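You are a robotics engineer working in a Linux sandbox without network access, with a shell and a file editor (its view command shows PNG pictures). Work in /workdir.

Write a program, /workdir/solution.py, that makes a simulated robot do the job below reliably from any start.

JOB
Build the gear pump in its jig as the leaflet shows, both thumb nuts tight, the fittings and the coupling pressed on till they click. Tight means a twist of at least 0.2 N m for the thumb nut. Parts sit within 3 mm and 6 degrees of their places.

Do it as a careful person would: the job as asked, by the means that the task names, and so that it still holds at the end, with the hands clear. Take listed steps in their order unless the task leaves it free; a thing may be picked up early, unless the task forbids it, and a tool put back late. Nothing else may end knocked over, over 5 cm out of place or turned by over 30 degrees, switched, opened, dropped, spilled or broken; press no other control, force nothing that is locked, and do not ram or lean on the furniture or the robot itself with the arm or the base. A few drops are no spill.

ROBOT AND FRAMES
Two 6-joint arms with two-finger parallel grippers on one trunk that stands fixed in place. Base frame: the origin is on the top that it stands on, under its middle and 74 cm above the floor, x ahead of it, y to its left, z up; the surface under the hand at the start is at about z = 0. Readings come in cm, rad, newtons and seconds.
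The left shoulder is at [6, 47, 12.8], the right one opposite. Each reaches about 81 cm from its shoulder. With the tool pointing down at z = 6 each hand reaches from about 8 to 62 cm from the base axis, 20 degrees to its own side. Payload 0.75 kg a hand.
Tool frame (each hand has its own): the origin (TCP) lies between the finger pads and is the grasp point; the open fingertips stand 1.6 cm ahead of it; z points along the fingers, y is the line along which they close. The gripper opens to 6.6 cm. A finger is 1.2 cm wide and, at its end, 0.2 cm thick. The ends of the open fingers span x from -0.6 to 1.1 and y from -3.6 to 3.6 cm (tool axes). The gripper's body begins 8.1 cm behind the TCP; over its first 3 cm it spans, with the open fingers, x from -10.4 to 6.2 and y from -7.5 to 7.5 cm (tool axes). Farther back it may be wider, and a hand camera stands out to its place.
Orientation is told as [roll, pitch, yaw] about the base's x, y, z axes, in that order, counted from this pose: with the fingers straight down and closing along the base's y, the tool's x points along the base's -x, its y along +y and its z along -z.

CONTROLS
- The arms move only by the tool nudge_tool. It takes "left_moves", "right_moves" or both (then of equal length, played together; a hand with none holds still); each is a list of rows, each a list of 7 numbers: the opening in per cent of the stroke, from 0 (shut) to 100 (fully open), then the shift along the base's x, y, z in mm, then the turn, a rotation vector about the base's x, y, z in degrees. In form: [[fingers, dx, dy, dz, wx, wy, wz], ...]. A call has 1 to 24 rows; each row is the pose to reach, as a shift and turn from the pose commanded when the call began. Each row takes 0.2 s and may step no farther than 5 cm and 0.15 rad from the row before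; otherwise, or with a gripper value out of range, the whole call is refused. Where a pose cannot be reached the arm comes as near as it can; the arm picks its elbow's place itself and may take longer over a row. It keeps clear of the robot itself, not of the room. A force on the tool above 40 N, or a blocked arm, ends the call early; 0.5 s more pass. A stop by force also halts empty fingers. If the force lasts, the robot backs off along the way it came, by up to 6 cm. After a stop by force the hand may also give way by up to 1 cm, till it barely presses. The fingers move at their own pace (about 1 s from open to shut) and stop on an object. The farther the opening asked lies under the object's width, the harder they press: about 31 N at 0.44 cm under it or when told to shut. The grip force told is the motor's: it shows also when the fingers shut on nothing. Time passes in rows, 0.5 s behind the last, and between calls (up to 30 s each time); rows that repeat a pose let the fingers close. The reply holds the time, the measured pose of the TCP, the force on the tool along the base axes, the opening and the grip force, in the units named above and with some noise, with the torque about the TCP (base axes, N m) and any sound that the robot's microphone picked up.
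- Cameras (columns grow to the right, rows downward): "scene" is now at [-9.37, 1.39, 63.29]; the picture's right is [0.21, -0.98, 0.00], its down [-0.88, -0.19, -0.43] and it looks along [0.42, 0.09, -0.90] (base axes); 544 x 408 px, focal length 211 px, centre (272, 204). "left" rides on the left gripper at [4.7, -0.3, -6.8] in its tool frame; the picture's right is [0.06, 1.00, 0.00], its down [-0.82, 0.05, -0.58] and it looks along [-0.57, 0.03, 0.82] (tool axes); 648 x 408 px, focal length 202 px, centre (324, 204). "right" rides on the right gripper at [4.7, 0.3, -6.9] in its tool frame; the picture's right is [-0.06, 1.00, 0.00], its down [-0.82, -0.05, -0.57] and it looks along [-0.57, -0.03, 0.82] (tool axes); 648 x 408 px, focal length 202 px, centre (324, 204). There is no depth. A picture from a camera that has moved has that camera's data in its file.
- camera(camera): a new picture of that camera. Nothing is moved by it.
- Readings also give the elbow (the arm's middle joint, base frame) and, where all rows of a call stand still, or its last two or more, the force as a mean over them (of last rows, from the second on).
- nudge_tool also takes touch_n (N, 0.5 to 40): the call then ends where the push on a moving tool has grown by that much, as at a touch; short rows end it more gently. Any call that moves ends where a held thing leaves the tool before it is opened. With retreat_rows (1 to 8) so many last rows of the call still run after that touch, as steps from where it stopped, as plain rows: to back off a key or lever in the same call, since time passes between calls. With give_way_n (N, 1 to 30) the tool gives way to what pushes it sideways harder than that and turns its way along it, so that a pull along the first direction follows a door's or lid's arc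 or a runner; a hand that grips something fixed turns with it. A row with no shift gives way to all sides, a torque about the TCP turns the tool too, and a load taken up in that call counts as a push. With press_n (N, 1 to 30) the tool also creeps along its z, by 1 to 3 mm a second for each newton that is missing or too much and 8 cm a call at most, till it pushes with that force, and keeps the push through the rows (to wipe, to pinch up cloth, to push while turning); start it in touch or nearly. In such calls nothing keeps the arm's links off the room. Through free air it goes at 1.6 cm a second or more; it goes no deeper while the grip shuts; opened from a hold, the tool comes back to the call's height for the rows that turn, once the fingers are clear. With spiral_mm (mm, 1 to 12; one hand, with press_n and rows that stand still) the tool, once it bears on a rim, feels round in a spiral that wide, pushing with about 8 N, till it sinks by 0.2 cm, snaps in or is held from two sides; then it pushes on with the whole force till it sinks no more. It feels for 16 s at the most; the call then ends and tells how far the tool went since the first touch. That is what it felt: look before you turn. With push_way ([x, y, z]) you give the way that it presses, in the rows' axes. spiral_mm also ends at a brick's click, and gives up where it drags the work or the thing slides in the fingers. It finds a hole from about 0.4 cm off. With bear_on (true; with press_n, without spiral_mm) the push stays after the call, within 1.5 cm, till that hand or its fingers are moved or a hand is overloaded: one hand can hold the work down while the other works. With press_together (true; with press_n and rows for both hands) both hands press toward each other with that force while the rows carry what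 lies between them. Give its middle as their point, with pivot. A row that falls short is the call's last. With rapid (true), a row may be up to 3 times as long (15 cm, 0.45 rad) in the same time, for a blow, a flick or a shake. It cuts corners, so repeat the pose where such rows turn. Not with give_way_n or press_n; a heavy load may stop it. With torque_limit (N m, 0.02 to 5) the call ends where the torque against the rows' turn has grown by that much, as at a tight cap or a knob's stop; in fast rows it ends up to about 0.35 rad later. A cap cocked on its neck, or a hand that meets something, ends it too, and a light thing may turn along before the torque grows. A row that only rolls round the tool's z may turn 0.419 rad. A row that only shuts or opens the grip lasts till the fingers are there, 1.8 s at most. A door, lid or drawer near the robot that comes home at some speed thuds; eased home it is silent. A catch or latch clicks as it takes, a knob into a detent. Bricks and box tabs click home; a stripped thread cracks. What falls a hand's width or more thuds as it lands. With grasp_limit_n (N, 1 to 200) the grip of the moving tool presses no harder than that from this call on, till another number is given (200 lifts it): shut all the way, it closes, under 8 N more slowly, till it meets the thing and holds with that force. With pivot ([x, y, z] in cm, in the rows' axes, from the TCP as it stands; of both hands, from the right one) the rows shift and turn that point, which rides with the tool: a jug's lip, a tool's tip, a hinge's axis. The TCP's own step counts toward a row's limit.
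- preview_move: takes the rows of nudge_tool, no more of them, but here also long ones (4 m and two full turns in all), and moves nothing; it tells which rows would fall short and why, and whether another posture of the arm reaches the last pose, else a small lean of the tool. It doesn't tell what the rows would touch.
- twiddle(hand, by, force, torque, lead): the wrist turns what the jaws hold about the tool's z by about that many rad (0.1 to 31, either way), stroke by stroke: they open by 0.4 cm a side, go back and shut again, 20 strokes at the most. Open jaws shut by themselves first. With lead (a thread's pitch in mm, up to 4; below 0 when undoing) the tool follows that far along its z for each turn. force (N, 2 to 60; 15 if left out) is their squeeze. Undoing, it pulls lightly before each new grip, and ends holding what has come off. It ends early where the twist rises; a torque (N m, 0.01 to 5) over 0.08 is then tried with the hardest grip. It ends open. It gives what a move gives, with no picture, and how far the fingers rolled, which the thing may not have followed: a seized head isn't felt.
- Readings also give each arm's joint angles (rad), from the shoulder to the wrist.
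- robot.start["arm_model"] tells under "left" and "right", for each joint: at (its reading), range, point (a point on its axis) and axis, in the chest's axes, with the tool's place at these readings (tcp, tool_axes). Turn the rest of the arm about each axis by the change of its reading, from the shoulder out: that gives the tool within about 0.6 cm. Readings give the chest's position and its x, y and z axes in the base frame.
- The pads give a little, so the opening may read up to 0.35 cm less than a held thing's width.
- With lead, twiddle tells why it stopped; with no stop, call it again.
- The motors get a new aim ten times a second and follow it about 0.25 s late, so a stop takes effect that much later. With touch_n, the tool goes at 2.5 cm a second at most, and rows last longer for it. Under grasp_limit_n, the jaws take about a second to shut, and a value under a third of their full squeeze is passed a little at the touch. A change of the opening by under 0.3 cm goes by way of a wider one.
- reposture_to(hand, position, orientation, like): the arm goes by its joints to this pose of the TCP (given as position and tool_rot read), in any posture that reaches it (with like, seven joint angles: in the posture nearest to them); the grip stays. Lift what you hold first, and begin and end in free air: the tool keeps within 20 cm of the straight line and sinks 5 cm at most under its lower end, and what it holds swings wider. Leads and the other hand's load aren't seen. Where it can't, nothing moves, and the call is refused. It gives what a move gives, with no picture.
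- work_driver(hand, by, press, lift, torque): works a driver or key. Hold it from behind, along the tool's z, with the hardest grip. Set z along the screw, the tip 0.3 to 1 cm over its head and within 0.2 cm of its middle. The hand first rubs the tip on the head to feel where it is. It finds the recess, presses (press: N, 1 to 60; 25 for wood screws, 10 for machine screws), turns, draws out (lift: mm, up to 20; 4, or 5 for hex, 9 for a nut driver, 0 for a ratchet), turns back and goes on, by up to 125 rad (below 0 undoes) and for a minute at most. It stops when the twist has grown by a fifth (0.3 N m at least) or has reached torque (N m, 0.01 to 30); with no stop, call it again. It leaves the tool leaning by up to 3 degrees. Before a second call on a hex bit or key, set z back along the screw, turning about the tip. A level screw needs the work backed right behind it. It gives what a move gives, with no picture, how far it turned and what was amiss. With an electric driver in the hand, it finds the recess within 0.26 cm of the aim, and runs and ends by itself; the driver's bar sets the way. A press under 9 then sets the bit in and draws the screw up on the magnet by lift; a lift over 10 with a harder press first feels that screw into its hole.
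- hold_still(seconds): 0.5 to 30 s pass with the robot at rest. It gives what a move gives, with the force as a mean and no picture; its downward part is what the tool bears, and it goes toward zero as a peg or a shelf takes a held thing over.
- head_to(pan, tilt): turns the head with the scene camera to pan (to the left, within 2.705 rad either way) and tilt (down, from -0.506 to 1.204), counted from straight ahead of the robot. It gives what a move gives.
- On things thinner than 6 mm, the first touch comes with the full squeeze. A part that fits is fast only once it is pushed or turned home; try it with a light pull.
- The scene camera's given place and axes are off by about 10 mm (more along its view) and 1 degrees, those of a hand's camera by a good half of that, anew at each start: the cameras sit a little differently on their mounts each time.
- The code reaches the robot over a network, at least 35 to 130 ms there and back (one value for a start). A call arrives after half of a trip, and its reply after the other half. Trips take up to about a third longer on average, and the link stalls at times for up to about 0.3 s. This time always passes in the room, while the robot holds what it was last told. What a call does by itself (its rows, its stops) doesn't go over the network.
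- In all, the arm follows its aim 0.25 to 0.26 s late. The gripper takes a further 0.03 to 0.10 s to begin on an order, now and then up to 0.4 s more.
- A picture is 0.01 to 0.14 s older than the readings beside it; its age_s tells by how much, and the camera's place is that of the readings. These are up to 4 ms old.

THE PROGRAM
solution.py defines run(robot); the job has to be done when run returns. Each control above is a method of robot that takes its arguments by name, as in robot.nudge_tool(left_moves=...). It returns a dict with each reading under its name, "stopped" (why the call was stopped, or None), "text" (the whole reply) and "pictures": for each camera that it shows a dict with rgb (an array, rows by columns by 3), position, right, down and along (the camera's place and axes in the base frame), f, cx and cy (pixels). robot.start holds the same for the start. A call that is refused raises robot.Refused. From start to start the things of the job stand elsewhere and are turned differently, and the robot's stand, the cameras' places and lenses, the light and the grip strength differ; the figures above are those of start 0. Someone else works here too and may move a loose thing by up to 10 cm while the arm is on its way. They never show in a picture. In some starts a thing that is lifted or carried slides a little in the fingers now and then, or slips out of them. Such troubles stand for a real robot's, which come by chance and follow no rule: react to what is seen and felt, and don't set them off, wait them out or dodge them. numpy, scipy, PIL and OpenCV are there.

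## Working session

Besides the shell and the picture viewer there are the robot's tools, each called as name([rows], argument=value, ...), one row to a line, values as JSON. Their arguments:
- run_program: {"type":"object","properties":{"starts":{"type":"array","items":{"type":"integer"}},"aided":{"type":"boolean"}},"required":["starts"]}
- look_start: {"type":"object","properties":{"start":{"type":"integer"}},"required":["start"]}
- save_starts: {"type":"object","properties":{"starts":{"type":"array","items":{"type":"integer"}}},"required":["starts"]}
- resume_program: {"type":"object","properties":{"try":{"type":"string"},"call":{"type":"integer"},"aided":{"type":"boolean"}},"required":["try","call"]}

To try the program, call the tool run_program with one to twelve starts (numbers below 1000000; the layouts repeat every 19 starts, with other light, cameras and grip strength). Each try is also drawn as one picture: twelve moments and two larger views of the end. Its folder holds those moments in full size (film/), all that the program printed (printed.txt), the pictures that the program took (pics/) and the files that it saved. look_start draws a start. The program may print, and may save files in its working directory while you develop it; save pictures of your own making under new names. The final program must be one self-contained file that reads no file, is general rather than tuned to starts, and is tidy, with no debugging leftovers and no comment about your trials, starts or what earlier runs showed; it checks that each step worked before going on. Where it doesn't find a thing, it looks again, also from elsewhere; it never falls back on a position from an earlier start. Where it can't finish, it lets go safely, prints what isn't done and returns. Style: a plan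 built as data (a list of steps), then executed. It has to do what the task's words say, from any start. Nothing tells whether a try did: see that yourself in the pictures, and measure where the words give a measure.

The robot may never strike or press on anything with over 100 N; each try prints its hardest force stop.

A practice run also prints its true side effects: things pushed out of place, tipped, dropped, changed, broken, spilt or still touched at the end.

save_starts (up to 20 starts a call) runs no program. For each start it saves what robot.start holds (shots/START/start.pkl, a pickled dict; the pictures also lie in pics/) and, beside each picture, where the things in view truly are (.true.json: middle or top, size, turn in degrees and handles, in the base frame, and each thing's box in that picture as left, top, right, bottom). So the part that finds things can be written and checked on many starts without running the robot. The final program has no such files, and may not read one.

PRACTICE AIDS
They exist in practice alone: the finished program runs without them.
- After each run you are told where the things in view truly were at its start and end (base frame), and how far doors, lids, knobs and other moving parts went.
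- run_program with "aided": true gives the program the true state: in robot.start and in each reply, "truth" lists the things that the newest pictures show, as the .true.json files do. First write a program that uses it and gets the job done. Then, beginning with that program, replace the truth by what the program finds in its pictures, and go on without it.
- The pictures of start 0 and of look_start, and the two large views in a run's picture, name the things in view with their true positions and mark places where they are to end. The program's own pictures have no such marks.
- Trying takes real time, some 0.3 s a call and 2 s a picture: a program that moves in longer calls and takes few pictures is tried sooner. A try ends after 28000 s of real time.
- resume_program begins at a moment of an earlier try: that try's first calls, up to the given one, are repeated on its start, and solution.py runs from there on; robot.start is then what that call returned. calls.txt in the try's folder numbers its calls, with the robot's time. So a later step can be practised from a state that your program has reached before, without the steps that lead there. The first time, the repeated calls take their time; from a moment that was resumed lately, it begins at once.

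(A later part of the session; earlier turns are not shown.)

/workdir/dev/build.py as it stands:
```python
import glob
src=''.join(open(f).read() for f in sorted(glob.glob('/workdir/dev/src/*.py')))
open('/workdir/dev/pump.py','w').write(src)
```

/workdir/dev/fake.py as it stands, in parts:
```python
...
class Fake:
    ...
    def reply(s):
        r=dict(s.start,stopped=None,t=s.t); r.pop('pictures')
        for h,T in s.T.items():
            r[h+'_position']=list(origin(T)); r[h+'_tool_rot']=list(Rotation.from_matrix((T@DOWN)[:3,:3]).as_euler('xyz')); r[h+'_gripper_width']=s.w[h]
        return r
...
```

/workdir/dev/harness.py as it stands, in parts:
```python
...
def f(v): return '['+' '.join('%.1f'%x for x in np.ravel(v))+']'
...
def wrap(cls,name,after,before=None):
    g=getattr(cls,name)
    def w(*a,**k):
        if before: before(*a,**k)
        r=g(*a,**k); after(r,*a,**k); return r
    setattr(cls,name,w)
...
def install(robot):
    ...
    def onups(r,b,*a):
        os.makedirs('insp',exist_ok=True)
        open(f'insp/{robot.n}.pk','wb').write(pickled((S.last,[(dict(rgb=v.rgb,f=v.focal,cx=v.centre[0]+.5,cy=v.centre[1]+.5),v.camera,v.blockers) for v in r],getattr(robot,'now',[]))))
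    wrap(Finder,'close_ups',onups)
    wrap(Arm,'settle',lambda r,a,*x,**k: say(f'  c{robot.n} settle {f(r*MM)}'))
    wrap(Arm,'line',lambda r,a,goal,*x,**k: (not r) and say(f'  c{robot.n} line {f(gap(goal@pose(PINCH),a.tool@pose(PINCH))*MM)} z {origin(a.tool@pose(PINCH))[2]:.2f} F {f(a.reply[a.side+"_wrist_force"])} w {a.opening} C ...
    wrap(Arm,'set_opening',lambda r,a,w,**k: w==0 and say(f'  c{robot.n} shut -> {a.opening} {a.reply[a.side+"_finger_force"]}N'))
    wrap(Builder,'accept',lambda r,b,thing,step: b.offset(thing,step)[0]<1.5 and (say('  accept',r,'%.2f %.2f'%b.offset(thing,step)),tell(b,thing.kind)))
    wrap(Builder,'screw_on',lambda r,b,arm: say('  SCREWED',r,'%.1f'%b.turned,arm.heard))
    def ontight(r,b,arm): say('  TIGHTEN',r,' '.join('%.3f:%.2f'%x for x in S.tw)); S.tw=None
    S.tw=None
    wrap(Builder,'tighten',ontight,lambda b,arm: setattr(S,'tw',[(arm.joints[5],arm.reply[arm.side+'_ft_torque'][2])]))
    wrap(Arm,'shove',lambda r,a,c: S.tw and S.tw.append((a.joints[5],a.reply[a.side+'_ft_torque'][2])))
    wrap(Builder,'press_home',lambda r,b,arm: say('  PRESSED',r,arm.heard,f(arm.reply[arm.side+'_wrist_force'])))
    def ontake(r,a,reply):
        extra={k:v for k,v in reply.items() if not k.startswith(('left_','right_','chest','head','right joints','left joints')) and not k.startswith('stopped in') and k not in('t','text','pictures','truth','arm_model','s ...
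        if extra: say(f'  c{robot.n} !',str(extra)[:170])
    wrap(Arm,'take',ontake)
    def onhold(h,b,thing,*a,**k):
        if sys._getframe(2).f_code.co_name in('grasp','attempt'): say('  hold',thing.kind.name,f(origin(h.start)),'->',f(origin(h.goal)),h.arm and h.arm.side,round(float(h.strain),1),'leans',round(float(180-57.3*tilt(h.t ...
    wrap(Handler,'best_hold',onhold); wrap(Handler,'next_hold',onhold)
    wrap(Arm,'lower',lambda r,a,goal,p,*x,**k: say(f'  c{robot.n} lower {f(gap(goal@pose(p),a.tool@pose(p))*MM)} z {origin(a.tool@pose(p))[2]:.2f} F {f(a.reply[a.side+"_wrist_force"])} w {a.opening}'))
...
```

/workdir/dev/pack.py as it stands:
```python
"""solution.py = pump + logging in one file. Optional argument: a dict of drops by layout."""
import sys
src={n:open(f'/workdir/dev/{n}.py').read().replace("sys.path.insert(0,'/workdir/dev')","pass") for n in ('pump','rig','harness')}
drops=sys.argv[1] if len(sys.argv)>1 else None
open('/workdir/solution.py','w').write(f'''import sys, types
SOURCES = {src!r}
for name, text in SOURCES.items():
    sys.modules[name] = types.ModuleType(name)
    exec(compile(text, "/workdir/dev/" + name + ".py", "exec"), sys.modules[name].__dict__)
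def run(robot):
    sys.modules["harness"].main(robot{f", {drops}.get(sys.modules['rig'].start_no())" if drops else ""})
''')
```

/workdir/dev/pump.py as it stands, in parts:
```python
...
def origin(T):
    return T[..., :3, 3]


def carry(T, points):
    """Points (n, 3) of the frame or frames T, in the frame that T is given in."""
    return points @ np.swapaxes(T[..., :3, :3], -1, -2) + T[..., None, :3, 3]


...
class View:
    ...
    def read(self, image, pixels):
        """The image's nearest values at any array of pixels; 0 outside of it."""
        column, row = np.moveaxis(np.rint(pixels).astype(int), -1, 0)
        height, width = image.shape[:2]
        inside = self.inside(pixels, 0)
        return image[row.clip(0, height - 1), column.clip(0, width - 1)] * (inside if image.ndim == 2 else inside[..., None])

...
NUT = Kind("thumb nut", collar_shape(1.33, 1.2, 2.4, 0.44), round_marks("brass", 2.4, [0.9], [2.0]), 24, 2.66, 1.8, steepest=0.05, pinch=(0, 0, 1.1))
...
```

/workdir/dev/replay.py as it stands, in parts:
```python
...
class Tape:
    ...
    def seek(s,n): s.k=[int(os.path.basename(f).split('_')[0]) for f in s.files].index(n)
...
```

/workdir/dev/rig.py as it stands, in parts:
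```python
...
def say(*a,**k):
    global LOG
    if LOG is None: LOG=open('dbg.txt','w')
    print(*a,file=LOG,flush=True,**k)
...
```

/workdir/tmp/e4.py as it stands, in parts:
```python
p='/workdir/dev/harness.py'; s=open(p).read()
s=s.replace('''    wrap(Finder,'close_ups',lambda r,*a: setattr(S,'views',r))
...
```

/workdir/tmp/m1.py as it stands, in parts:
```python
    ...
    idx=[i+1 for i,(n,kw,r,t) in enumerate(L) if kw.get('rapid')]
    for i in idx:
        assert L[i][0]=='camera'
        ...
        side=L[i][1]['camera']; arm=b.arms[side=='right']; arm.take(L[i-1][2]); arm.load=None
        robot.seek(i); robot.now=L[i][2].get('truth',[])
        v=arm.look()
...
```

```bash
cd /workdir && ./py - <<'EOF'
import re
s=open('tmp/m1.py').read()
s=s.replace("robot.seek(i);","robot.k=cams.index(i);").replace("    for i in idx:","    cams=[i for i,x in enumerate(L) if i and x[0]=='camera']; print(len(cams),len(robot.files))\n    for i in idx:")
open('tmp/m1.py','w').write(s)
EOF
./py tmp/m1.py 035_start88 035_start89 2>&1 | tail -90
```

```text
109 109
  #1 c290 measure thumb nut [0.4 0.2 0.5 0.1 -0.0 0.0] n109 merit 1.17 err [0.2 0.2 0.5] tilt 0/0
  #2 c290 measure thumb nut [-1.9 2.4 0.1 0.0 -0.0 0.0] n109 merit 1.16 err [0.4 0.4 1.1] tilt 0/0
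   pinch-nut [-1.0 -0.8 0.1] z 6.7 w 3.7
  #3 c300 measure thumb nut [0.6 -0.3 0.1 0.1 -0.1 -0.0] n115 merit 1.23 err [0.4 -0.3 0.1] tilt 0/0
  #4 c300 measure thumb nut [-1.6 2.0 -0.4 0.1 -0.0 0.0] n114 merit 1.24 err [0.7 -0.1 0.6] tilt 0/0
   pinch-nut [-1.0 -0.1 -6.6] z 6.6 w 3.82
  #5 c307 measure thumb nut [-0.1 -0.3 0.4 0.1 -0.2 -0.0] n115 merit 1.17 err [-0.3 -1.3 0.4] tilt 0/0
  #6 c307 measure thumb nut [-2.3 1.9 -0.1 0.1 -0.2 -0.0] n114 merit 1.20 err [-0.0 -1.2 0.9] tilt 0/0
   pinch-nut [-0.0 0.4 -4.6] z 6.4 w 3.82
  #7 c315 measure thumb nut [-0.7 -0.4 0.6 0.1 -0.1 0.0] n116 merit 1.21 err [-0.9 -0.4 0.6] tilt 0/0
  #8 c315 measure thumb nut [-2.9 1.8 0.1 0.1 -0.1 -0.0] n116 merit 1.21 err [-0.6 -0.2 1.1] tilt 0/0
   pinch-nut [-0.4 0.9 -5.3] z 6.3 w 3.73
  #9 c324 measure thumb nut [-0.7 -1.1 0.3 0.1 -0.0 -0.0] n116 merit 1.20 err [-0.9 -1.1 0.3] tilt 0/0
  #10 c324 measure thumb nut [-2.9 1.1 -0.2 0.1 0.0 -0.0] n116 merit 1.20 err [-0.5 -0.9 0.8] tilt 0/0
   pinch-nut [-0.1 -0.6 -6.8] z 6.2 w 3.79
  #11 c332 measure thumb nut [0.1 -0.8 0.4 0.1 -0.1 -0.0] n116 merit 1.20 err [-0.1 -0.8 0.4] tilt 0/0
  #12 c332 measure thumb nut [-2.1 1.4 -0.2 0.1 -0.1 0.0] n116 merit 1.21 err [0.2 -0.6 0.8] tilt 0/0
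   pinch-nut [0.3 0.5 -5.6] z 6.1 w 3.78
  #13 c342 measure thumb nut [-0.3 -0.1 0.6 0.1 -0.0 -0.0] n116 merit 1.25 err [-0.5 -1.1 0.6] tilt 0/0
  #14 c342 measure thumb nut [-2.5 2.1 0.1 0.1 -0.0 -0.0] n116 merit 1.26 err [-0.2 -0.9 1.1] tilt 0/0
   pinch-nut [-0.3 0.0 -5.6] z 6.0 w 3.74
  #15 c403 measure thumb nut [-0.7 -0.9 0.4 0.1 -0.2 0.0] n111 merit 1.26 err [-0.5 -0.9 0.4] tilt 0/0
  #16 c403 measure thumb nut [-2.8 1.3 0.0 0.1 -0.2 -0.0] n111 merit 1.27 err [-0.2 -0.8 1.0] tilt 0/0
   pinch-nut [-0.5 -0.8 -1.7] z 6.6 w 3.78
  #17 c413 measure thumb nut [-0.7 -0.8 0.5 0.2 -0.2 -0.0] n111 merit 1.24 err [-0.6 -0.9 0.5] tilt 0/0
  #18 c413 measure thumb nut [-2.9 1.3 -0.0 0.2 -0.2 -0.0] n111 merit 1.20 err [-0.3 -0.7 1.0] tilt 0/0
   pinch-nut [-1.3 -3.0 -3.9] z 6.5 w 3.83
  #19 c423 measure thumb nut [-0.2 -0.3 0.3 0.2 -0.1 -0.0] n111 merit 1.26 err [-0.0 -0.3 0.3] tilt 0/0
  #20 c423 measure thumb nut [-2.4 1.9 -0.2 0.1 -0.2 -0.0] n111 merit 1.23 err [0.3 -0.2 0.8] tilt 0/0
   pinch-nut [-0.9 0.0 -3.5] z 6.4 w 3.75
  #21 c432 measure thumb nut [-0.7 -0.9 0.3 0.2 -0.2 -0.0] n111 merit 1.25 err [-0.6 -1.0 0.3] tilt 0/0
  #22 c432 measure thumb nut [-2.9 1.3 -0.2 0.2 -0.2 -0.0] n111 merit 1.22 err [-0.3 -0.8 0.8] tilt 0/0
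   pinch-nut [-1.9 -1.9 -6.2] z 6.3 w 3.81
  #23 c442 measure thumb nut [-0.4 -1.0 0.4 0.2 -0.2 -0.0] n114 merit 1.20 err [-0.2 -1.0 0.4] tilt 0/0
  #24 c442 measure thumb nut [-2.6 1.1 -0.1 0.1 -0.2 0.0] n114 merit 1.21 err [0.1 -0.9 0.9] tilt 0/0
   pinch-nut [1.0 -1.2 -6.4] z 6.2 w 3.8
  #25 c451 measure thumb nut [-0.9 -0.7 0.3 0.2 -0.3 0.0] n114 merit 1.21 err [-0.7 -0.8 0.3] tilt 0/0
  #26 c451 measure thumb nut [-3.1 1.3 -0.3 0.2 -0.3 0.0] n113 merit 1.21 err [-0.5 -0.7 0.7] tilt 0/0
   pinch-nut [-1.7 -1.8 -8.3] z 6.1 w 3.73
90 90
  #27 c451 fit thumb nut [-0.8 0.7 0.8 -0.2 -0.1 -0.0] sup 0.71 n110
  #28 c451 w thumb nut [-0.8 0.7 0.8 -0.2 -0.1 -0.0] n110 merit 1.09 err [99.1 -99.2 0.8] tilt 0/0
  #29 c279 measure thumb nut [-0.8 0.7 0.8 -0.2 -0.1 -0.0] n110 merit 1.09 err [99.1 -99.2 0.8] tilt 0/0
  #30 c451 fit thumb nut [-3.2 2.2 0.5 0.1 -0.1 -0.0] sup 0.72 n109
  #31 c451 w thumb nut [-3.2 2.2 0.5 0.1 -0.1 -0.0] n109 merit 1.09 err [99.2 -99.8 1.5] tilt 0/0
  #32 c279 measure thumb nut [-3.2 2.2 0.5 0.1 -0.1 -0.0] n109 merit 1.09 err [99.2 -99.8 1.5] tilt 0/0
   pinch-nut [0.6 1.3 -2.4] z 6.6 w 3.74
  #33 c451 fit thumb nut [-0.0 0.3 0.7 0.1 -0.0 -0.0] sup 0.68 n111
  #34 c451 w thumb nut [-0.0 0.3 0.7 0.1 -0.0 -0.0] n111 merit 1.05 err [99.9 -99.7 0.7] tilt 0/0
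  #35 c289 measure thumb nut [-0.0 0.3 0.7 0.1 -0.0 -0.0] n111 merit 1.05 err [99.9 -99.7 0.7] tilt 0/0
  #36 c451 fit thumb nut [-2.4 1.9 0.3 0.1 -0.1 -0.0] sup 0.79 n110
  #37 c451 w thumb nut [-2.4 1.9 0.3 0.1 -0.1 -0.0] n110 merit 1.02 err [99.9 -100.1 1.3] tilt 0/0
  #38 c289 measure thumb nut [-2.4 1.9 0.3 0.1 -0.1 -0.0] n110 merit 1.02 err [99.9 -100.1 1.3] tilt 0/0
   pinch-nut [0.9 -0.0 -3.6] z 6.5 w 3.76
  #39 c451 fit thumb nut [-0.2 0.3 0.2 -0.2 -0.0 -0.0] sup 0.74 n113
  #40 c451 w thumb nut [-0.2 0.3 0.2 -0.2 -0.0 -0.0] n113 merit 1.12 err [99.7 -99.6 0.2] tilt 0/0
  #41 c298 measure thumb nut [-0.2 0.3 0.2 -0.2 -0.0 -0.0] n113 merit 1.12 err [99.7 -99.6 0.2] tilt 0/0
  #42 c451 fit thumb nut [-2.5 1.8 -0.0 -0.0 -0.1 -0.0] sup 0.67 n111
  #43 c451 w thumb nut [-2.5 1.8 -0.0 -0.0 -0.1 -0.0] n111 merit 1.11 err [99.9 -100.2 1.0] tilt 0/0
  #44 c298 measure thumb nut [-2.5 1.8 -0.0 -0.0 -0.1 -0.0] n111 merit 1.11 err [99.9 -100.2 1.0] tilt 0/0
   pinch-nut [0.3 1.1 -5.4] z 6.4 w 3.79
  #45 c451 fit thumb nut [-0.1 0.3 0.3 -0.2 -0.0 -0.0] sup 0.78 n113
  #46 c451 w thumb nut [-0.1 0.3 0.3 -0.2 -0.0 -0.0] n113 merit 1.12 err [99.8 -99.6 0.3] tilt 0/0
  #47 c306 measure thumb nut [-0.1 0.3 0.3 -0.2 -0.0 -0.0] n113 merit 1.12 err [99.8 -99.6 0.3] tilt 0/0
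  #48 c451 fit thumb nut [-2.5 1.8 0.1 -0.0 -0.1 -0.0] sup 0.68 n112
  #49 c451 w thumb nut [-2.5 1.8 0.1 -0.0 -0.1 -0.0] n112 merit 1.10 err [99.9 -100.2 1.1] tilt 0/0
  #50 c306 measure thumb nut [-2.5 1.8 0.1 -0.0 -0.1 -0.0] n112 merit 1.10 err [99.9 -100.2 1.1] tilt 0/0
   pinch-nut [0.5 1.3 -5.7] z 6.3 w 3.72
  #51 c451 fit thumb nut [-0.2 0.5 0.5 -0.2 -0.0 -0.0] sup 0.75 n113
  #52 c451 w thumb nut [-0.2 0.5 0.5 -0.2 -0.0 -0.0] n113 merit 1.06 err [99.7 -99.4 0.5] tilt 0/0
  #53 c314 measure thumb nut [-0.2 0.5 0.5 -0.2 -0.0 -0.0] n113 merit 1.06 err [99.7 -99.4 0.5] tilt 0/0
  #54 c451 fit thumb nut [-2.6 1.8 0.5 0.0 -0.1 0.0] sup 0.72 n113
  #55 c451 w thumb nut [-2.6 1.8 0.5 0.0 -0.1 0.0] n113 merit 1.07 err [99.8 -100.2 1.5] tilt 0/0
  #56 c314 measure thumb nut [-2.6 1.8 0.5 0.0 -0.1 0.0] n113 merit 1.07 err [99.8 -100.2 1.5] tilt 0/0
   pinch-nut [0.0 1.1 -5.5] z 6.2 w 3.74
  #57 c451 fit thumb nut [-0.1 0.3 0.6 0.1 -0.0 0.0] sup 0.72 n113
  #58 c451 w thumb nut [-0.1 0.3 0.6 0.1 -0.0 0.0] n113 merit 1.08 err [99.8 -99.7 0.6] tilt 0/0
  #59 c321 measure thumb nut [-0.1 0.3 0.6 0.1 -0.0 0.0] n113 merit 1.08 err [99.8 -99.7 0.6] tilt 0/0
  #60 c451 fit thumb nut [-2.4 1.9 0.3 -0.0 -0.1 -0.0] sup 0.73 n113
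  #61 c451 w thumb nut [-2.4 1.9 0.3 -0.0 -0.1 -0.0] n113 merit 1.06 err [99.9 -100.1 1.3] tilt 0/0
  #62 c321 measure thumb nut [-2.4 1.9 0.3 -0.0 -0.1 -0.0] n113 merit 1.06 err [99.9 -100.1 1.3] tilt 0/0
   pinch-nut [0.7 1.3 -5.5] z 6.1 w 3.77
  #63 c451 fit thumb nut [-0.1 -0.0 0.7 -0.1 -0.1 -0.0] sup 0.73 n112
  #64 c451 w thumb nut [-0.1 -0.0 0.7 -0.1 -0.1 -0.0] n112 merit 1.10 err [99.8 -100.0 0.7] tilt 0/0
  #65 c347 measure thumb nut [-0.1 -0.0 0.7 -0.1 -0.1 -0.0] n112 merit 1.10 err [99.8 -100.0 0.7] tilt 0/0
  #66 c451 fit thumb nut [-2.4 1.3 0.6 -0.0 -0.1 -0.0] sup 0.73 n111
  #67 c451 w thumb nut [-2.4 1.3 0.6 -0.0 -0.1 -0.0] n111 merit 1.07 err [100.0 -100.7 1.6] tilt 0/0
  #68 c347 measure thumb nut [-2.4 1.3 0.6 -0.0 -0.1 -0.0] n111 merit 1.07 err [100.0 -100.7 1.6] tilt 0/0
   pinch-nut [-1.6 2.9 -2.2] z 6.0 w 3.75
```

```bash
cd /workdir && sed -i "s/lambda r,b,arm: say('  SCREWED'/lambda r,b,arm,step: say('  SCREWED'/" dev/harness.py && ./py - <<'EOF'
s=open('/workdir/dev/harness.py').read()
if "'regrip'" not in s:
    s=s.replace("    wrap(Builder,'press_home'","    wrap(Builder,'regrip',lambda r,b,arm,nut: say('  REGRIP pinch-nut',f(10*(carry(arm.tool,NUT.pinch[None])[0]-origin(nut.pose)-NUT.grip*Z)),'turned %.1f'%b.turned,f(arm.reply[arm.side+'_wrist_force'])))\n    wrap(Builder,'press_home'")
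open('/workdir/dev/harness.py','w').write(s)
EOF
./py dev/build.py && time ./py dev/replay.py 031_start85 2>&1 | tail -60 | cut -c1-200
```

```text
  c7 stands leaflet [54.5 -5.3 -0.0] merit 1.17 true ?
  #1 c7 fit fingers [1.1 0.5 4.0 -0.1 -0.1 0.0] sup 1.00 n106
  #2 c10 fit jig [-5.5 -1.0 0.2 -1.0 2.1 -0.6] sup 1.00 n373
  #3 c13 fit jig [0.1 -10.9 -0.4 -0.5 -0.6 -0.5] sup 0.96 n270
  #4 c15 fit jig [-3.4 2.0 -4.4 0.4 -0.3 0.2] sup 0.99 n290
  #5 c18 fit jig [0.2 -0.8 -0.6 -0.2 0.0 -0.3] sup 0.99 n321
  #6 c20 fit jig [0.9 -0.6 -0.4 -0.3 -0.1 -0.2] sup 0.99 n300
  #7 c24 fit jig [-0.4 1.3 -0.1 -0.1 -0.4 -0.1] sup 1.00 n285
  #8 c26 fit jig [0.0 -0.7 0.1 0.0 -0.1 -0.0] sup 0.96 n363
  #9 c26 fit fingers [1.1 0.5 3.8 -0.1 -0.1 0.0] sup 0.97 n848
  #10 c26 fit fingers [-7.5 -7.8 4.4 0.0 -0.0 0.0] sup 0.93 n106
  #11 c30 fit jig [-16.0 6.2 3.9 2.5 4.9 -6.6] sup 1.00 n327
  #12 c34 fit jig [4.2 0.2 2.9 0.5 -0.5 0.2] sup 0.98 n370
  #13 c36 fit jig [0.5 1.6 0.0 0.3 -0.3 -0.0] sup 1.00 n366
  #14 c39 fit jig [0.1 -0.6 -0.5 -0.2 -0.3 -0.1] sup 0.99 n357
  #15 c42 fit jig [0.6 1.0 -0.6 -0.1 -0.3 0.0] sup 0.95 n338
  #16 c44 fit jig [0.2 0.9 -0.1 0.2 0.0 0.0] sup 1.00 n370
  #17 c47 fit jig [0.6 0.8 0.1 0.3 -0.2 0.1] sup 0.99 n273
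  #18 c47 fit fingers [-7.5 -7.7 4.0 0.0 -0.1 0.0] sup 0.96 n848
  #19 c81 fit jig [-7.3 0.8 5.5 0.0 -0.7 0.4] sup 0.99 n371
  c81 stands leaflet [54.8 -5.5 0.1] merit 1.31 true ?
  c81 stands carton [65.4 -50.5 0.2] merit 0.98 true ?
  c81 stands housing [35.9 18.0 0.0] merit 1.38 err [-0.9 1.3 -0.5] tilt 0/0
  c81 stands shaft block [24.5 19.2 -0.0] merit 1.49 true ?
  c81 stands fitting block [26.4 -28.6 -0.0] merit 1.54 true ?
  c81 stands cover [52.5 20.6 0.1] merit 1.32 err [-0.7 2.0 1.0] tilt 1/0
  c81 stands ribbed rest [22.3 -9.3 -0.1] merit 1.37 err [0.1 -0.9 -0.9] tilt 0/0
  c81 stands thumb nut [11.4 -27.9 -0.1] merit 1.36 err [-0.2 -1.6 -1.1] tilt 0/0
  c81 stands thumb nut [45.8 -22.1 0.1] merit 1.35 err [0.2 -0.8 1.2] tilt 0/0
  c81 stands coupling [50.4 -11.0 0.0] merit 1.41 err [0.6 0.3 0.4] tilt 0/0
  c81 stands bush [28.4 0.9 -0.0] merit 1.41 err [-0.4 0.0 -0.4] tilt 0/0
  c81 stands idler gear [19.8 3.9 -0.0] merit 0.93 err [-0.4 -0.5 -0.0] tilt 0/0
  c81 stands inlet fitting [43.1 -36.4 0.2] merit 1.19 err [1.1 -1.4 1.2] tilt 0/0
  c81 stands outlet fitting [41.1 -20.7 0.1] merit 1.23 err [0.6 -0.2 0.3] tilt 0/0
  c81 stands dowel [25.7 25.7 0.4] merit 1.39 err [-2.4 1.2 -0.7] tilt 0/0
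  c81 stands dowel [25.0 21.8 0.4] merit 1.38 err [-1.7 0.7 -0.7] tilt 0/0
  c81 stands washer [21.3 -6.9 1.2] merit 0.85 err [-21.1 47.0 -0.5] tilt 0/0
  c81 stands washer [23.4 -11.7 1.3] merit 0.82 err [0.0 -0.9 0.1] tilt 0/0
  c81 stands drive gear [5.6 13.8 -0.1] merit 0.98 err [-1.1 -0.2 -0.8] tilt 0/0
  c81 stands idler axle [51.1 2.1 0.0] merit 1.14 err [-0.7 0.4 0.1] tilt 0/0
left errors [-0.4 0.3 0.1 1.7 -0.4 -0.9 0.1 -0.2 1.2 0.2 -0.6 -0.0 1.1 -0.4 -1.2 0.2 -0.1 -0.0] mount [-1.2 -0.5 -3.9 0.1 0.1 -0.0]
    [-0.3 0.4 0.3 -0.0 0.1 0.0] [36.9 -4.8 16.7]
    [2.7 -3.0 -2.1 -0.4 -0.2 -0.4] [18.3 12.4 13.6]
    [-0.2 -0.0 0.2 0.1 -0.0 0.1] [34.8 19.2 13.2]
    [0.5 -0.2 -0.5 -0.1 0.1 -0.2] [15.6 -3.5 20.9]
    [0.9 -0.3 -0.6 -0.2 -0.0 -0.1] [15.8 4.8 17.8]
    [-0.1 0.5 -0.1 -0.0 -0.2 -0.0] [41.7 17.3 13.7]
    [-0.0 -0.4 -0.0 0.0 -0.1 -0.0] [39.7 16.9 17.7]
right errors [1.3 0.1 -0.1 -3.7 -0.8 -4.7 -0.1 0.2 1.8 -0.4 -0.1 0.1 0.1 0.2 -1.0 -0.2 -0.1 -0.1] mount [7.4 7.7 -4.1 -0.0 0.1 -0.0]
    [-0.4 -0.1 0.1 0.1 0.1 -0.0] [39.8 -6.9 16.0]
    [-0.3 -0.5 0.4 -0.0 0.1 0.0] [19.7 -14.7 22.5]
    [-0.2 0.4 -0.6 0.1 -0.1 -0.1] [42.8 -28.3 16.7]
    [0.3 -0.2 -0.3 -0.1 -0.2 -0.0] [16.7 5.0 19.7]
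    [0.2 0.7 -0.4 -0.1 -0.2 0.0] [43.0 -30.8 16.2]
    [0.2 0.4 -0.2 0.1 0.0 0.0] [26.5 -23.1 20.6]
    [0.4 0.3 -0.0 0.2 -0.2 0.1] [16.9 -1.9 21.1]
[36.8 -6.0 0.0]
real	0m38.574s
user	0m34.374s
sys	0m3.334s
```

```bash
cd /workdir && ./py dev/pack.py
```

```text
(no output)
```

run_program(starts=[83,85,88,89,90,91,92,93,94,95], aided=true)

```text
start 83: the program ran to its end; ended at 39 s after 19 calls; force stops 0; side effects: none; picture: runs/036_start83/film.png
truly, at the start (base frame, cm): idler axle middle [33.4, 6.9, 1.9], turned -158.0 degrees; drive gear middle [17.9, 29.4, 3.1], turned -101.0 degrees; idler gear middle [1.0, 9.5, 0.7], turned -3.0 degrees; gear housing middle [25.6, 20.6, 0.8], turned -96.0 degrees; pump cover middle [36.4, 16.8, 0.6], turned -120.0 degrees; flanged bush middle [38.2, 1.3, 1.0], turned 98.0 degrees; small washer middle [11.4, -12.6, 1.4], turned -61.0 degrees; small washer middle [13.9, -17.1, 1.4], turned -61.0 degrees; inlet fitting middle [38.2, -24.4, 1.6], turned -168.0 degrees; outlet fitting middle [31.6, -21.4, 1.6], turned 81.0 degrees; thumb nut middle [19.2, -39.2, 1.2], turned -169.0 degrees; thumb nut middle [39.0, -13.3, 1.2], turned 30.0 degrees; drive coupling middle [21.9, -21.8, 1.5], turned -61.0 degrees; pump base middle [26.5, -6.0, 3.8], turned -90.0 degrees; pump leaflet middle [54.5, -5.9, 13.3], turned -87.0 degrees; ribbed rest middle [12.7, -14.9, 0.6], turned -61.0 degrees
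truly, at the end (base frame, cm): dowel middle [13.6, 17.9, 2.3], turned -85.0 degrees; dowel middle [13.9, 13.9, 2.3], turned -85.0 degrees; idler axle middle [33.4, 6.9, 1.9], turned -158.0 degrees; drive gear middle [17.9, 29.4, 3.1], turned -101.0 degrees; idler gear middle [1.0, 9.5, 0.7], turned -3.0 degrees; gear housing middle [25.6, 20.6, 0.8], turned -96.0 degrees; pump cover middle [36.4, 16.8, 0.6], turned -120.0 degrees; flanged bush middle [38.2, 1.3, 1.0], turned 98.0 degrees; small washer middle [11.4, -12.6, 1.4], turned -61.0 degrees; small washer middle [13.9, -17.1, 1.4], turned -61.0 degrees; inlet fitting middle [38.2, -24.4, 1.6], turned -168.0 degrees; outlet fitting middle [31.6, -21.4, 1.6], turned 81.0 degrees; thumb nut middle [19.2, -39.2, 1.2], turned -169.0 degrees; thumb nut middle [39.0, -13.3, 1.2], turned 30.0 degrees; drive coupling middle [21.9, -21.8, 1.5], turned -61.0 degrees; pump carton middle [55.5, -51.0, 5.5], turned -95.0 degrees
Stopped: attempt to get argmax of an empty sequence. Not fitted: idler axle, dowel, dowel, drive gear, idler gear, housing, cover, washer, washer, bush, thumb nut, thumb nut, inlet fitting, outlet fitting, coupling.

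start 85: the program ran to its end; ended at 1172 s after 831 calls; force stops 0; side effects: none; picture: runs/036_start85/film.png
truly, at the start (base frame, cm): dowel middle [25.5, 25.6, 2.3], turned -101.0 degrees; dowel middle [24.8, 21.7, 2.3], turned -101.0 degrees; idler axle middle [50.8, 2.0, 1.9], turned 15.0 degrees; drive gear middle [5.4, 13.8, 3.1], turned 27.0 degrees; idler gear middle [19.5, 3.9, 0.7], turned 153.0 degrees; gear housing middle [35.7, 17.9, 0.8], turned -94.0 degrees; pump cover middle [52.2, 20.4, 0.6], turned -176.0 degrees; flanged bush middle [28.1, 0.9, 1.0], turned -75.0 degrees; small washer middle [21.0, -6.8, 1.4], turned -67.0 degrees; small washer middle [23.1, -11.6, 1.4], turned -67.0 degrees; inlet fitting middle [42.7, -36.3, 1.6], turned -91.0 degrees; outlet fitting middle [40.7, -20.7, 1.6], turned -164.0 degrees; thumb nut middle [45.5, -21.9, 1.2], turned 51.0 degrees; thumb nut middle [11.1, -27.7, 1.2], turned -143.0 degrees; drive coupling middle [50.0, -11.0, 1.5], turned -13.0 degrees; shaft block middle [24.3, 19.2, 0.9], turned -101.0 degrees
truly, at the end (base frame, cm): idler axle middle [36.5, -7.5, 3.7], turned -2.0 degrees; idler gear middle [36.5, -7.5, 3.7], turned 165.0 degrees; gear housing middle [36.5, -6.0, 3.8], turned -90.0 degrees; pump cover middle [36.5, -6.0, 5.1], turned -90.0 degrees; flanged bush middle [36.5, -4.5, 5.7], turned -47.0 degrees; small washer middle [36.5, -0.6, 5.8], turned 52.0 degrees; small washer middle [36.5, -11.3, 5.8], turned -20.0 degrees; outlet fitting middle [38.3, -6.0, 6.4], turned -76.0 degrees; thumb nut middle [36.5, -0.6, 7.2], turned -66.0 degrees; thumb nut middle [36.5, -11.4, 7.2], turned 54.0 degrees; drive coupling middle [36.6, -4.5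, 8.4], turned -103.0 degrees; fitting block middle [26.0, -28.5, 0.9], turned -90.0 degrees; shaft block middle [24.2, 19.4, 0.9], turned -100.0 degrees; pump carton middle [65.5, -51.0, 5.5], turned -95.0 degrees
The pump is built.

start 88: the program ran to its end; ended at 2421 s after 1213 calls; force stops 0; side effects: none; picture: runs/036_start88/film.png
truly, at the start (base frame, cm): dowel middle [26.0, 25.1, 2.3], turned -90.0 degrees; dowel middle [26.0, 21.1, 2.3], turned -90.0 degrees; idler axle middle [24.5, -5.7, 1.9], turned -148.0 degrees; drive gear middle [31.8, 16.7, 3.1], turned 153.0 degrees; idler gear middle [49.1, -4.7, 0.7], turned 47.0 degrees; gear housing middle [11.8, 10.0, 0.8], turned 29.0 degrees; pump cover middle [39.3, 21.7, 0.6], turned -87.0 degrees; flanged bush middle [36.1, 7.5, 1.0], turned 15.0 degrees; small washer middle [27.2, -12.5, 1.4], turned -91.0 degrees; small washer middle [27.1, -17.7, 1.4], turned -91.0 degrees; inlet fitting middle [16.6, -15.8, 1.6], turned -93.0 degrees; outlet fitting middle [25.1, 3.0, 1.6], turned -18.0 degrees; thumb nut middle [47.7, -25.4, 1.2], turned 54.0 degrees; thumb nut middle [42.9, -15.6, 1.2], turned -132.0 degrees; drive coupling middle [33.9, -31.2, 1.5], turned 161.0 degrees; pump base middle [36.5, -6.0, 3.8], turned -90.0 degrees
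truly, at the end (base frame, cm): idler axle middle [36.6, -7.4, 3.7], turned -169.0 degrees; drive gear middle [36.6, -4.4, 5.0], turned -148.0 degrees; gear housing middle [36.6, -6.0, 3.8], turned -90.0 degrees; pump cover middle [36.6, -5.9, 5.1], turned -90.0 degrees; flanged bush middle [36.6, -4.4, 5.7], turned -32.0 degrees; small washer middle [36.6, -0.6, 5.8], turned 119.0 degrees; small washer middle [36.6, -11.3, 5.8], turned -20.0 degrees; inlet fitting middle [34.8, -5.9, 6.4], turned -123.0 degrees; thumb nut middle [36.5, -11.3, 7.2], turned -63.0 degrees; thumb nut middle [36.5, -0.5, 7.2], turned -27.0 degrees; drive coupling middle [36.6, -4.4, 8.4], turned -141.0 degrees; fitting block middle [26.0, -28.5, 0.9], turned -90.0 degrees; shaft block middle [25.7, 18.6, 0.9], turned -89.0 degrees; pump carton middle [65.5, -51.0, 5.5], turned -95.0 degrees; ribbed rest middle [27.1, -15.2, 0.6], turned -91.0 degrees
Fitting the drive gear: the drive gear is not where it was.
Fitting the bush: the bush has slid too far in the fingers.
Fitting the bush: the bush is not where it was.
Fitting the thumb nut: the thumb nut was missed by the fingers.
Fitting the thumb nut: the thumb nut was missed by the fingers.
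The pump is built.

start 89: the program ran to its end; ended at 1673 s after 1040 calls; force stops 0; side effects: none; picture: runs/036_start89/film.png
truly, at the start (base frame, cm): drive gear middle [20.0, 12.3, 3.1], turned -18.0 degrees; idler gear middle [4.5, 24.3, 0.7], turned 35.0 degrees; gear housing middle [27.0, 41.1, 0.8], turned 3.0 degrees; pump cover middle [32.0, 29.1, 0.6], turned -96.0 degrees; flanged bush middle [5.1, -27.2, 1.0], turned 123.0 degrees; thumb nut middle [33.3, 3.2, 1.2], turned 29.0 degrees; thumb nut middle [28.9, -28.6, 1.2], turned -86.0 degrees; drive coupling middle [40.5, -25.6, 1.5], turned 12.0 degrees; pump carton middle [55.5, -41.0, 5.5], turned -95.0 degrees; shaft block middle [18.3, 25.3, 0.9], turned -104.0 degrees; fitting block middle [16.0, -18.5, 0.9], turned -90.0 degrees; pump leaflet middle [55.7, 12.8, 13.3], turned -89.0 degrees
truly, at the end (base frame, cm): dowel middle [28.2, 8.0, 3.6], turned -101.0 degrees; idler axle middle [26.5, 2.6, 3.7], turned 79.0 degrees; drive gear middle [26.5, 5.6, 5.0], turned -2.0 degrees; gear housing middle [26.5, 4.1, 3.8], turned -90.0 degrees; pump cover middle [26.5, 4.1, 5.1], turned -90.0 degrees; flanged bush middle [26.5, 5.6, 5.7], turned -92.0 degrees; small washer middle [26.5, -1.3, 5.8], turned -8.0 degrees; inlet fitting middle [24.7, 4.2, 6.4], turned 151.0 degrees; outlet fitting middle [28.3, 4.1, 6.4], turned 157.0 degrees; thumb nut middle [26.5, 9.4, 7.2], turned -2.0 degrees; thumb nut middle [26.5, -1.4, 7.2], turned 156.0 degrees; drive coupling middle [26.5, 5.6, 8.4], turned 76.0 degrees; pump carton middle [55.5, -41.0, 5.5], turned -95.0 degrees; shaft block middle [18.1, 25.6, 0.9], turned -103.0 degrees; fitting block middle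 [16.0, -18.5, 0.9], turned -90.0 degrees; pump leaflet middle [55.7, 12.8, 13.3], turned -89.0 degrees
Fitting the idler axle: the idler axle is not seen in its seat.
Fitting the idler gear: the idler gear has left the fingers.
The pump is built.

start 90: the program ran to its end; ended at 1052 s after 742 calls; force stops 0; side effects: none; picture: runs/036_start90/film.png
truly, at the start (base frame, cm): idler axle middle [11.1, -18.5, 1.9], turned -17.0 degrees; drive gear middle [32.4, 6.4, 3.1], turned -1.0 degrees; idler gear middle [18.0, -1.5, 0.7], turned 139.0 degrees; gear housing middle [25.5, 20.1, 0.8], turned -102.0 degrees; pump cover middle [38.2, 21.8, 0.6], turned 101.0 degrees; flanged bush middle [38.2, -31.7, 1.0], turned -140.0 degrees; small washer middle [15.0, -7.4, 1.4], turned -90.0 degrees; small washer middle [15.0, -12.6, 1.4], turned -90.0 degrees; inlet fitting middle [37.7, -22.7, 1.6], turned 141.0 degrees; outlet fitting middle [-2.1, -12.1, 1.6], turned 27.0 degrees; thumb nut middle [15.5, -17.8, 1.2], turned 91.0 degrees; thumb nut middle [8.2, -33.6, 1.2], turned -124.0 degrees; drive coupling middle [29.3, -24.2, 1.5], turned -146.0 degrees; pump base middle [26.5, -6.0, 3.8], turned -90.0 degrees; pump leaflet middle [53.9, -9.4, 13.3], turned -95.0 degrees; ribbed rest middle [15.0, -10.0, 0.6], turned -90.0 degrees
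truly, at the end (base frame, cm): dowel middle [28.1, -9.9, 3.6], turned -101.0 degrees; dowel middle [28.1, -2.1, 3.6], turned -77.0 degrees; idler axle middle [26.5, -7.6, 3.7], turned -34.0 degrees; drive gear middle [26.5, -4.5, 5.0], turned -60.0 degrees; gear housing middle [26.5, -6.1, 3.8], turned -90.0 degrees; pump cover middle [26.5, -6.1, 5.1], turned -90.0 degrees; flanged bush middle [26.5, -4.5, 5.7], turned -113.0 degrees; small washer middle [26.5, -0.7, 5.8], turned 173.0 degrees; small washer middle [26.4, -11.4, 5.8], turned -25.0 degrees; inlet fitting middle [24.7, -6.1, 6.4], turned 145.0 degrees; outlet fitting middle [28.3, -6.1, 6.4], turned -94.0 degrees; thumb nut middle [26.5, -0.6, 7.2], turned -56.0 degrees; thumb nut middle [26.5, -11.4, 7.2], turned 46.0 degrees; drive coupling middle [26.5, -4.5, 8.4], turned -102.0 degrees; pump carton middle [55.5, -51.0, 5.5], turned -95.0 degrees; fitting block middle [16.0, -28.5, 0.9], turned -90.0 degrees
Fitting the outlet fitting: the right arm was stopped on its way.
The pump is built.

start 91: the program ran to its end; ended at 1229 s after 859 calls; force stops 0; side effects: none; picture: runs/036_start91/film.png
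truly, at the start (base frame, cm): dowel middle [27.4, 19.1, 2.3], turned -108.0 degrees; dowel middle [26.1, 15.3, 2.3], turned -108.0 degrees; idler axle middle [48.6, 6.2, 1.9], turned -175.0 degrees; drive gear middle [46.0, -1.0, 3.1], turned 109.0 degrees; idler gear middle [44.8, -7.8, 0.7], turned 141.0 degrees; gear housing middle [34.9, 18.9, 0.8], turned -87.0 degrees; pump cover middle [46.9, 25.0, 0.6], turned 170.0 degrees; flanged bush middle [32.3, -32.8, 1.0], turned -90.0 degrees; small washer middle [20.7, -7.6, 1.4], turned -106.0 degrees; small washer middle [19.2, -12.6, 1.4], turned -106.0 degrees; inlet fitting middle [48.3, -18.1, 1.6], turned 50.0 degrees; outlet fitting middle [9.7, -26.9, 1.6], turned 74.0 degrees; thumb nut middle [43.5, -20.2, 1.2], turned -174.0 degrees; thumb nut middle [13.0, -6.0, 1.2], turned 168.0 degrees; drive coupling middle [38.6, -34.1, 1.5], turned 162.0 degrees; shaft block middle [25.3, 12.9, 0.9], turned -108.0 degrees
truly, at the end (base frame, cm): dowel middle [38.1, -9.9, 3.6], turned 169.0 degrees; dowel middle [38.1, -2.1, 3.6], turned -101.0 degrees; idler axle middle [36.5, -7.5, 3.7], turned 169.0 degrees; drive gear middle [36.6, -4.4, 5.0], turned 121.0 degrees; gear housing middle [36.5, -6.0, 3.8], turned -90.0 degrees; pump cover middle [36.5, -6.0, 5.1], turned -90.0 degrees; small washer middle [36.5, -0.6, 5.8], turned 19.0 degrees; small washer middle [36.6, -11.4, 5.8], turned 144.0 degrees; inlet fitting middle [34.7, -6.0, 6.4], turned 64.0 degrees; thumb nut middle [36.5, -0.6, 7.2], turned -128.0 degrees; thumb nut middle [36.5, -11.4, 7.2], turned -17.0 degrees; drive coupling middle [36.6, -4.5, 8.4], turned -125.0 degrees; fitting block middle [26.0, -28.5, 0.9], turned -90.0 degrees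; pump carton middle [65.5, -51.0, 5.5], turned -95.0 degrees; shaft block middle [25.1, 12.9, 0.9], turned -107.0 degrees
Fitting the dowel: the dowel has slid too far in the fingers.
The pump is built.

start 92: the program ran to its end; ended at 1829 s after 1128 calls; force stops 0; side effects: none; picture: runs/036_start92/film.png
truly, at the start (base frame, cm): dowel middle [17.4, 24.9, 2.3], turned -96.0 degrees; dowel middle [17.0, 21.0, 2.3], turned -96.0 degrees; idler axle middle [12.6, 35.6, 1.9], turned 56.0 degrees; drive gear middle [30.6, 32.3, 3.1], turned -155.0 degrees; idler gear middle [6.8, 11.8, 0.7], turned -101.0 degrees; gear housing middle [25.4, 19.3, 0.8], turned -91.0 degrees; pump cover middle [35.4, 14.3, 0.6], turned -121.0 degrees; flanged bush middle [23.1, -20.8, 1.0], turned -24.0 degrees; small washer middle [13.0, -5.5, 1.4], turned -91.0 degrees; small washer middle [13.0, -10.7, 1.4], turned -91.0 degrees; inlet fitting middle [17.0, 1.8, 1.6], turned 84.0 degrees; outlet fitting middle [26.9, -37.4, 1.6], turned 104.0 degrees; thumb nut middle [28.7, -23.3, 1.2], turned -146.0 degrees; thumb nut middle [9.0, -26.1, 1.2], turned 140.0 degrees; drive coupling middle [34.4, -0.7, 1.5], turned 37.0 degrees; pump base middle [26.5, -6.0, 3.8], turned -90.0 degrees
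truly, at the end (base frame, cm): gear housing middle [26.5, -6.0, 3.8], turned -90.0 degrees; pump cover middle [26.5, -6.1, 5.1], turned -90.0 degrees; flanged bush middle [26.5, -4.5, 5.7], turned -24.0 degrees; small washer middle [26.4, -11.4, 5.8], turned -27.0 degrees; inlet fitting middle [24.7, -6.1, 6.4], turned 55.0 degrees; outlet fitting middle [28.3, -6.1, 6.4], turned -136.0 degrees; thumb nut middle [26.5, -11.4, 7.2], turned 62.0 degrees; thumb nut middle [26.5, -0.6, 7.2], turned 48.0 degrees; drive coupling middle [26.5, -4.5, 8.4], turned 99.0 degrees; pump carton middle [55.5, -51.0, 5.5], turned -95.0 degrees; fitting block middle [16.0, -28.5, 0.9], turned -90.0 degrees; shaft block middle [16.7, 18.7, 0.9], turned -95.0 degrees
Fitting the thumb nut: the thumb nut is not where it was.
Fitting the thumb nut: the thumb nut is not where it was.
The pump is built.

start 93: the program ran to its end; ended at 1325 s after 901 calls; force stops 0; side effects: none; picture: runs/036_start93/film.png
truly, at the start (base frame, cm): idler axle middle [29.0, -2.5, 1.9], turned -28.0 degrees; drive gear middle [18.7, -22.6, 3.1], turned -12.0 degrees; idler gear middle [39.3, -22.3, 0.7], turned -129.0 degrees; gear housing middle [36.5, 20.3, 0.8], turned 79.0 degrees; pump cover middle [47.4, 13.5, 0.6], turned 74.0 degrees; flanged bush middle [27.3, -40.3, 1.0], turned -73.0 degrees; small washer middle [23.7, -7.2, 1.4], turned -90.0 degrees; small washer middle [23.7, -12.4, 1.4], turned -90.0 degrees; inlet fitting middle [45.2, -1.1, 1.6], turned 70.0 degrees; outlet fitting middle [37.7, -36.4, 1.6], turned 151.0 degrees; thumb nut middle [49.3, 2.7, 1.2], turned 165.0 degrees; thumb nut middle [49.5, -17.5, 1.2], turned -114.0 degrees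; drive coupling middle [33.0, -21.7, 1.5], turned 100.0 degrees; pump base middle [36.5, -6.0, 3.8], turned -90.0 degrees; ribbed rest middle [23.7, -9.8, 0.6], turned -90.0 degrees; shaft block middle [16.3, 5.9, 0.9], turned -65.0 degrees
truly, at the end (base frame, cm): idler axle middle [36.5, -7.5, 3.7], turned -27.0 degrees; gear housing middle [36.5, -6.0, 3.8], turned -90.0 degrees; pump cover middle [36.5, -6.0, 5.1], turned -90.0 degrees; flanged bush middle [36.5, -4.5, 5.7], turned -38.0 degrees; small washer middle [36.5, -11.3, 5.8], turned -45.0 degrees; inlet fitting middle [34.7, -6.0, 6.4], turned -96.0 degrees; thumb nut middle [36.5, -11.3, 7.2], turned -75.0 degrees; thumb nut middle [36.5, -0.5, 7.2], turned 116.0 degrees; drive coupling middle [36.5, -4.5, 8.4], turned 145.0 degrees; fitting block middle [26.0, -28.5, 0.9], turned -90.0 degrees; pump carton middle [65.5, -51.0, 5.5], turned -95.0 degrees
Fitting the thumb nut: the thumb nut is not where it was.
Fitting the thumb nut: the thumb nut was missed by the fingers.
The pump is built.

start 94: the program ran to its end; ended at 1190 s after 871 calls; force stops 0; side effects: none; picture: runs/036_start94/film.png
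truly, at the start (base frame, cm): dowel middle [18.3, 22.7, 2.3], turned -92.0 degrees; dowel middle [18.1, 18.7, 2.3], turned -92.0 degrees; idler axle middle [17.3, 4.6, 1.9], turned -154.0 degrees; drive gear middle [46.8, 5.5, 3.1], turned 18.0 degrees; idler gear middle [46.8, -4.4, 0.7], turned -43.0 degrees; gear housing middle [37.9, 19.8, 0.8], turned -97.0 degrees; pump cover middle [46.5, 17.4, 0.6], turned -87.0 degrees; flanged bush middle [34.5, 7.7, 1.0], turned 89.0 degrees; small washer middle [22.8, 3.3, 1.4], turned -95.0 degrees; small washer middle [22.3, -1.9, 1.4], turned -95.0 degrees; inlet fitting middle [49.3, -33.0, 1.6], turned -165.0 degrees; outlet fitting middle [37.4, -36.6, 1.6], turned 80.0 degrees; thumb nut middle [18.3, -18.9, 1.2], turned -143.0 degrees; thumb nut middle [44.2, -21.8, 1.2], turned -149.0 degrees; drive coupling middle [33.1, -30.3, 1.5], turned -92.0 degrees; pump base middle [36.5, -6.0, 3.8], turned -90.0 degrees
truly, at the end (base frame, cm): idler axle middle [36.6, -7.5, 3.7], turned -167.0 degrees; drive gear middle [36.6, -4.4, 5.0], turned -1.0 degrees; gear housing middle [36.5, -5.9, 3.8], turned -90.0 degrees; pump cover middle [36.5, -5.9, 5.1], turned -90.0 degrees; flanged bush middle [36.5, -4.4, 5.7], turned 31.0 degrees; small washer middle [36.6, -11.4, 5.8], turned -47.0 degrees; thumb nut middle [36.6, -11.4, 7.2], turned 37.0 degrees; thumb nut middle [36.6, -0.6, 7.2], turned 172.0 degrees; drive coupling middle [36.6, -4.4, 8.4], turned -33.0 degrees; fitting block middle [26.0, -28.5, 0.9], turned -90.0 degrees; pump carton middle [65.5, -51.0, 5.5], turned -95.0 degrees; shaft block middle [17.9, 16.4, 0.9], turned -92.0 degrees
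Fitting the bush: the bush has slid too far in the fingers.
The pump is built.

start 95: the program ran to its end; ended at 1318 s after 876 calls; force stops 0; side effects: none; picture: runs/036_start95/film.png
truly, at the start (base frame, cm): idler axle middle [21.0, 7.7, 1.4], turned -87.0 degrees; drive gear middle [36.7, 4.3, 3.1], turned -93.0 degrees; idler gear middle [2.2, -13.2, 0.7], turned -126.0 degrees; gear housing middle [23.9, 28.2, 0.8], turned -60.0 degrees; pump cover middle [39.7, 25.8, 0.6], turned 114.0 degrees; flanged bush middle [35.5, -23.6, 1.0], turned 72.0 degrees; small washer middle [13.2, -2.6, 1.4], turned -115.0 degrees; small washer middle [11.1, -7.3, 1.4], turned -115.0 degrees; inlet fitting middle [31.4, -1.4, 2.4], turned 0.0 degrees; thumb nut middle [11.1, -29.9, 1.2], turned -27.0 degrees; thumb nut middle [35.5, -8.7, 1.2], turned -40.0 degrees; drive coupling middle [36.1, -1.5, 1.5], turned 149.0 degrees; pump leaflet middle [51.9, -5.9, 13.3], turned -88.0 degrees; pump base middle [26.5, 4.0, 3.8], turned -90.0 degrees; ribbed rest middle [12.2, -4.9, 0.6], turned -115.0 degrees; fitting block middle [16.0, -18.5, 0.9], turned -90.0 degrees
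truly, at the end (base frame, cm): dowel middle [28.1, 0.1, 3.6], turned -11.0 degrees; dowel middle [28.2, 7.8, 3.6], turned -88.0 degrees; gear housing middle [26.6, 3.9, 3.8], turned -90.0 degrees; pump cover middle [26.6, 3.9, 5.1], turned -90.0 degrees; flanged bush middle [26.6, 5.5, 5.7], turned -106.0 degrees; small washer middle [26.5, -1.4, 5.8], turned -128.0 degrees; inlet fitting middle [24.8, 3.9, 6.4], turned 47.0 degrees; outlet fitting middle [28.4, 3.9, 6.4], turned -124.0 degrees; thumb nut middle [26.5, -1.4, 7.2], turned 171.0 degrees; thumb nut middle [26.5, 9.4, 7.2], turned -140.0 degrees; drive coupling middle [26.5, 5.5, 8.4], turned -33.0 degrees; pump carton middle [55.5, -41.0, 5.5], turned -95.0 degrees; fitting block middle [16.0, -18.5, 0.9], turned -90.0 degrees; shaft block middle [8.4, 22.4, 0.9], turned -119.0 degrees
Fitting the housing: the housing is not where it was.
The pump is built.
```

```bash
cd /workdir && cat runs/036_start83/dbg.txt | cut -c1-220; cat runs/036_start83/calls.txt; ls runs/036_start83/pics
```

```text
  c6 stands leaflet [35.1 -2.7 -0.0] merit 0.80 true ?
  #1 c6 fit fingers [8.7 -0.7 -10.7 0.3 -0.2 -0.1] sup 0.99 n106
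  #2 c8 fit jig [1.4 4.7 3.3 -0.2 1.3 0.5] sup 1.00 n344
  #3 c10 fit jig [-0.9 1.2 -4.0 0.2 -1.0 0.1] sup 0.97 n346
  #4 c13 fit jig [-4.4 -2.8 1.5 -0.8 0.7 0.0] sup 1.00 n328
  #5 c15 fit jig [-0.0 -0.9 -0.8 -0.1 0.0 0.0] sup 1.00 n369
  #6 c17 fit jig [-0.1 0.2 0.2 -0.1 0.1 -0.1] sup 1.00 n345
FATAL Traceback (most recent call last):
  File "/workdir/dev/harness.py", line 113, in w
    try: return g(*a)
                ~^^^^
  File "/workdir/dev/pump.py", line 1318, in survey
    views += [(arm, view) for view in self.calibrate(arm)]
                                      ~~~~~~~~~~~~~~^^^^^
  File "/workdir/dev/pump.py", line 1141, in calibrate
    choice = np.argmax(gain)
    return _wrapfunc(a, 'argmax', axis=axis, out=out, **kwds)
    return bound(*args, **kwds)
ValueError: attempt to get argmax of an empty sequence

== c19 end t 39 cpu 3 14:40
rss 384
1 0.8 s reposture_to
2 3.4 s nudge_tool
3 4.2 s reposture_to
4 7.1 s nudge_tool
5 8.3 s head_to
6 8.5 s camera
7 13.9 s nudge_tool
8 14.0 s camera
9 18.4 s nudge_tool
10 18.5 s camera
11 24.2 s nudge_tool
12 27.2 s nudge_tool
13 27.3 s camera
14 30.4 s nudge_tool
15 30.4 s camera
16 34.4 s nudge_tool
17 34.4 s camera
18 38.8 s nudge_tool
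19 38.9 s camera
000_left.json
000_left.png
000_right.json
000_right.png
000_scene.json
000_scene.png
007_scene.json
007_scene.png
010_left.json
010_left.png
012_left.json
012_left.png
016_left.json
016_left.png
019_left.json
019_left.png
021_left.json
021_left.png
024_scene.json
024_scene.png
```

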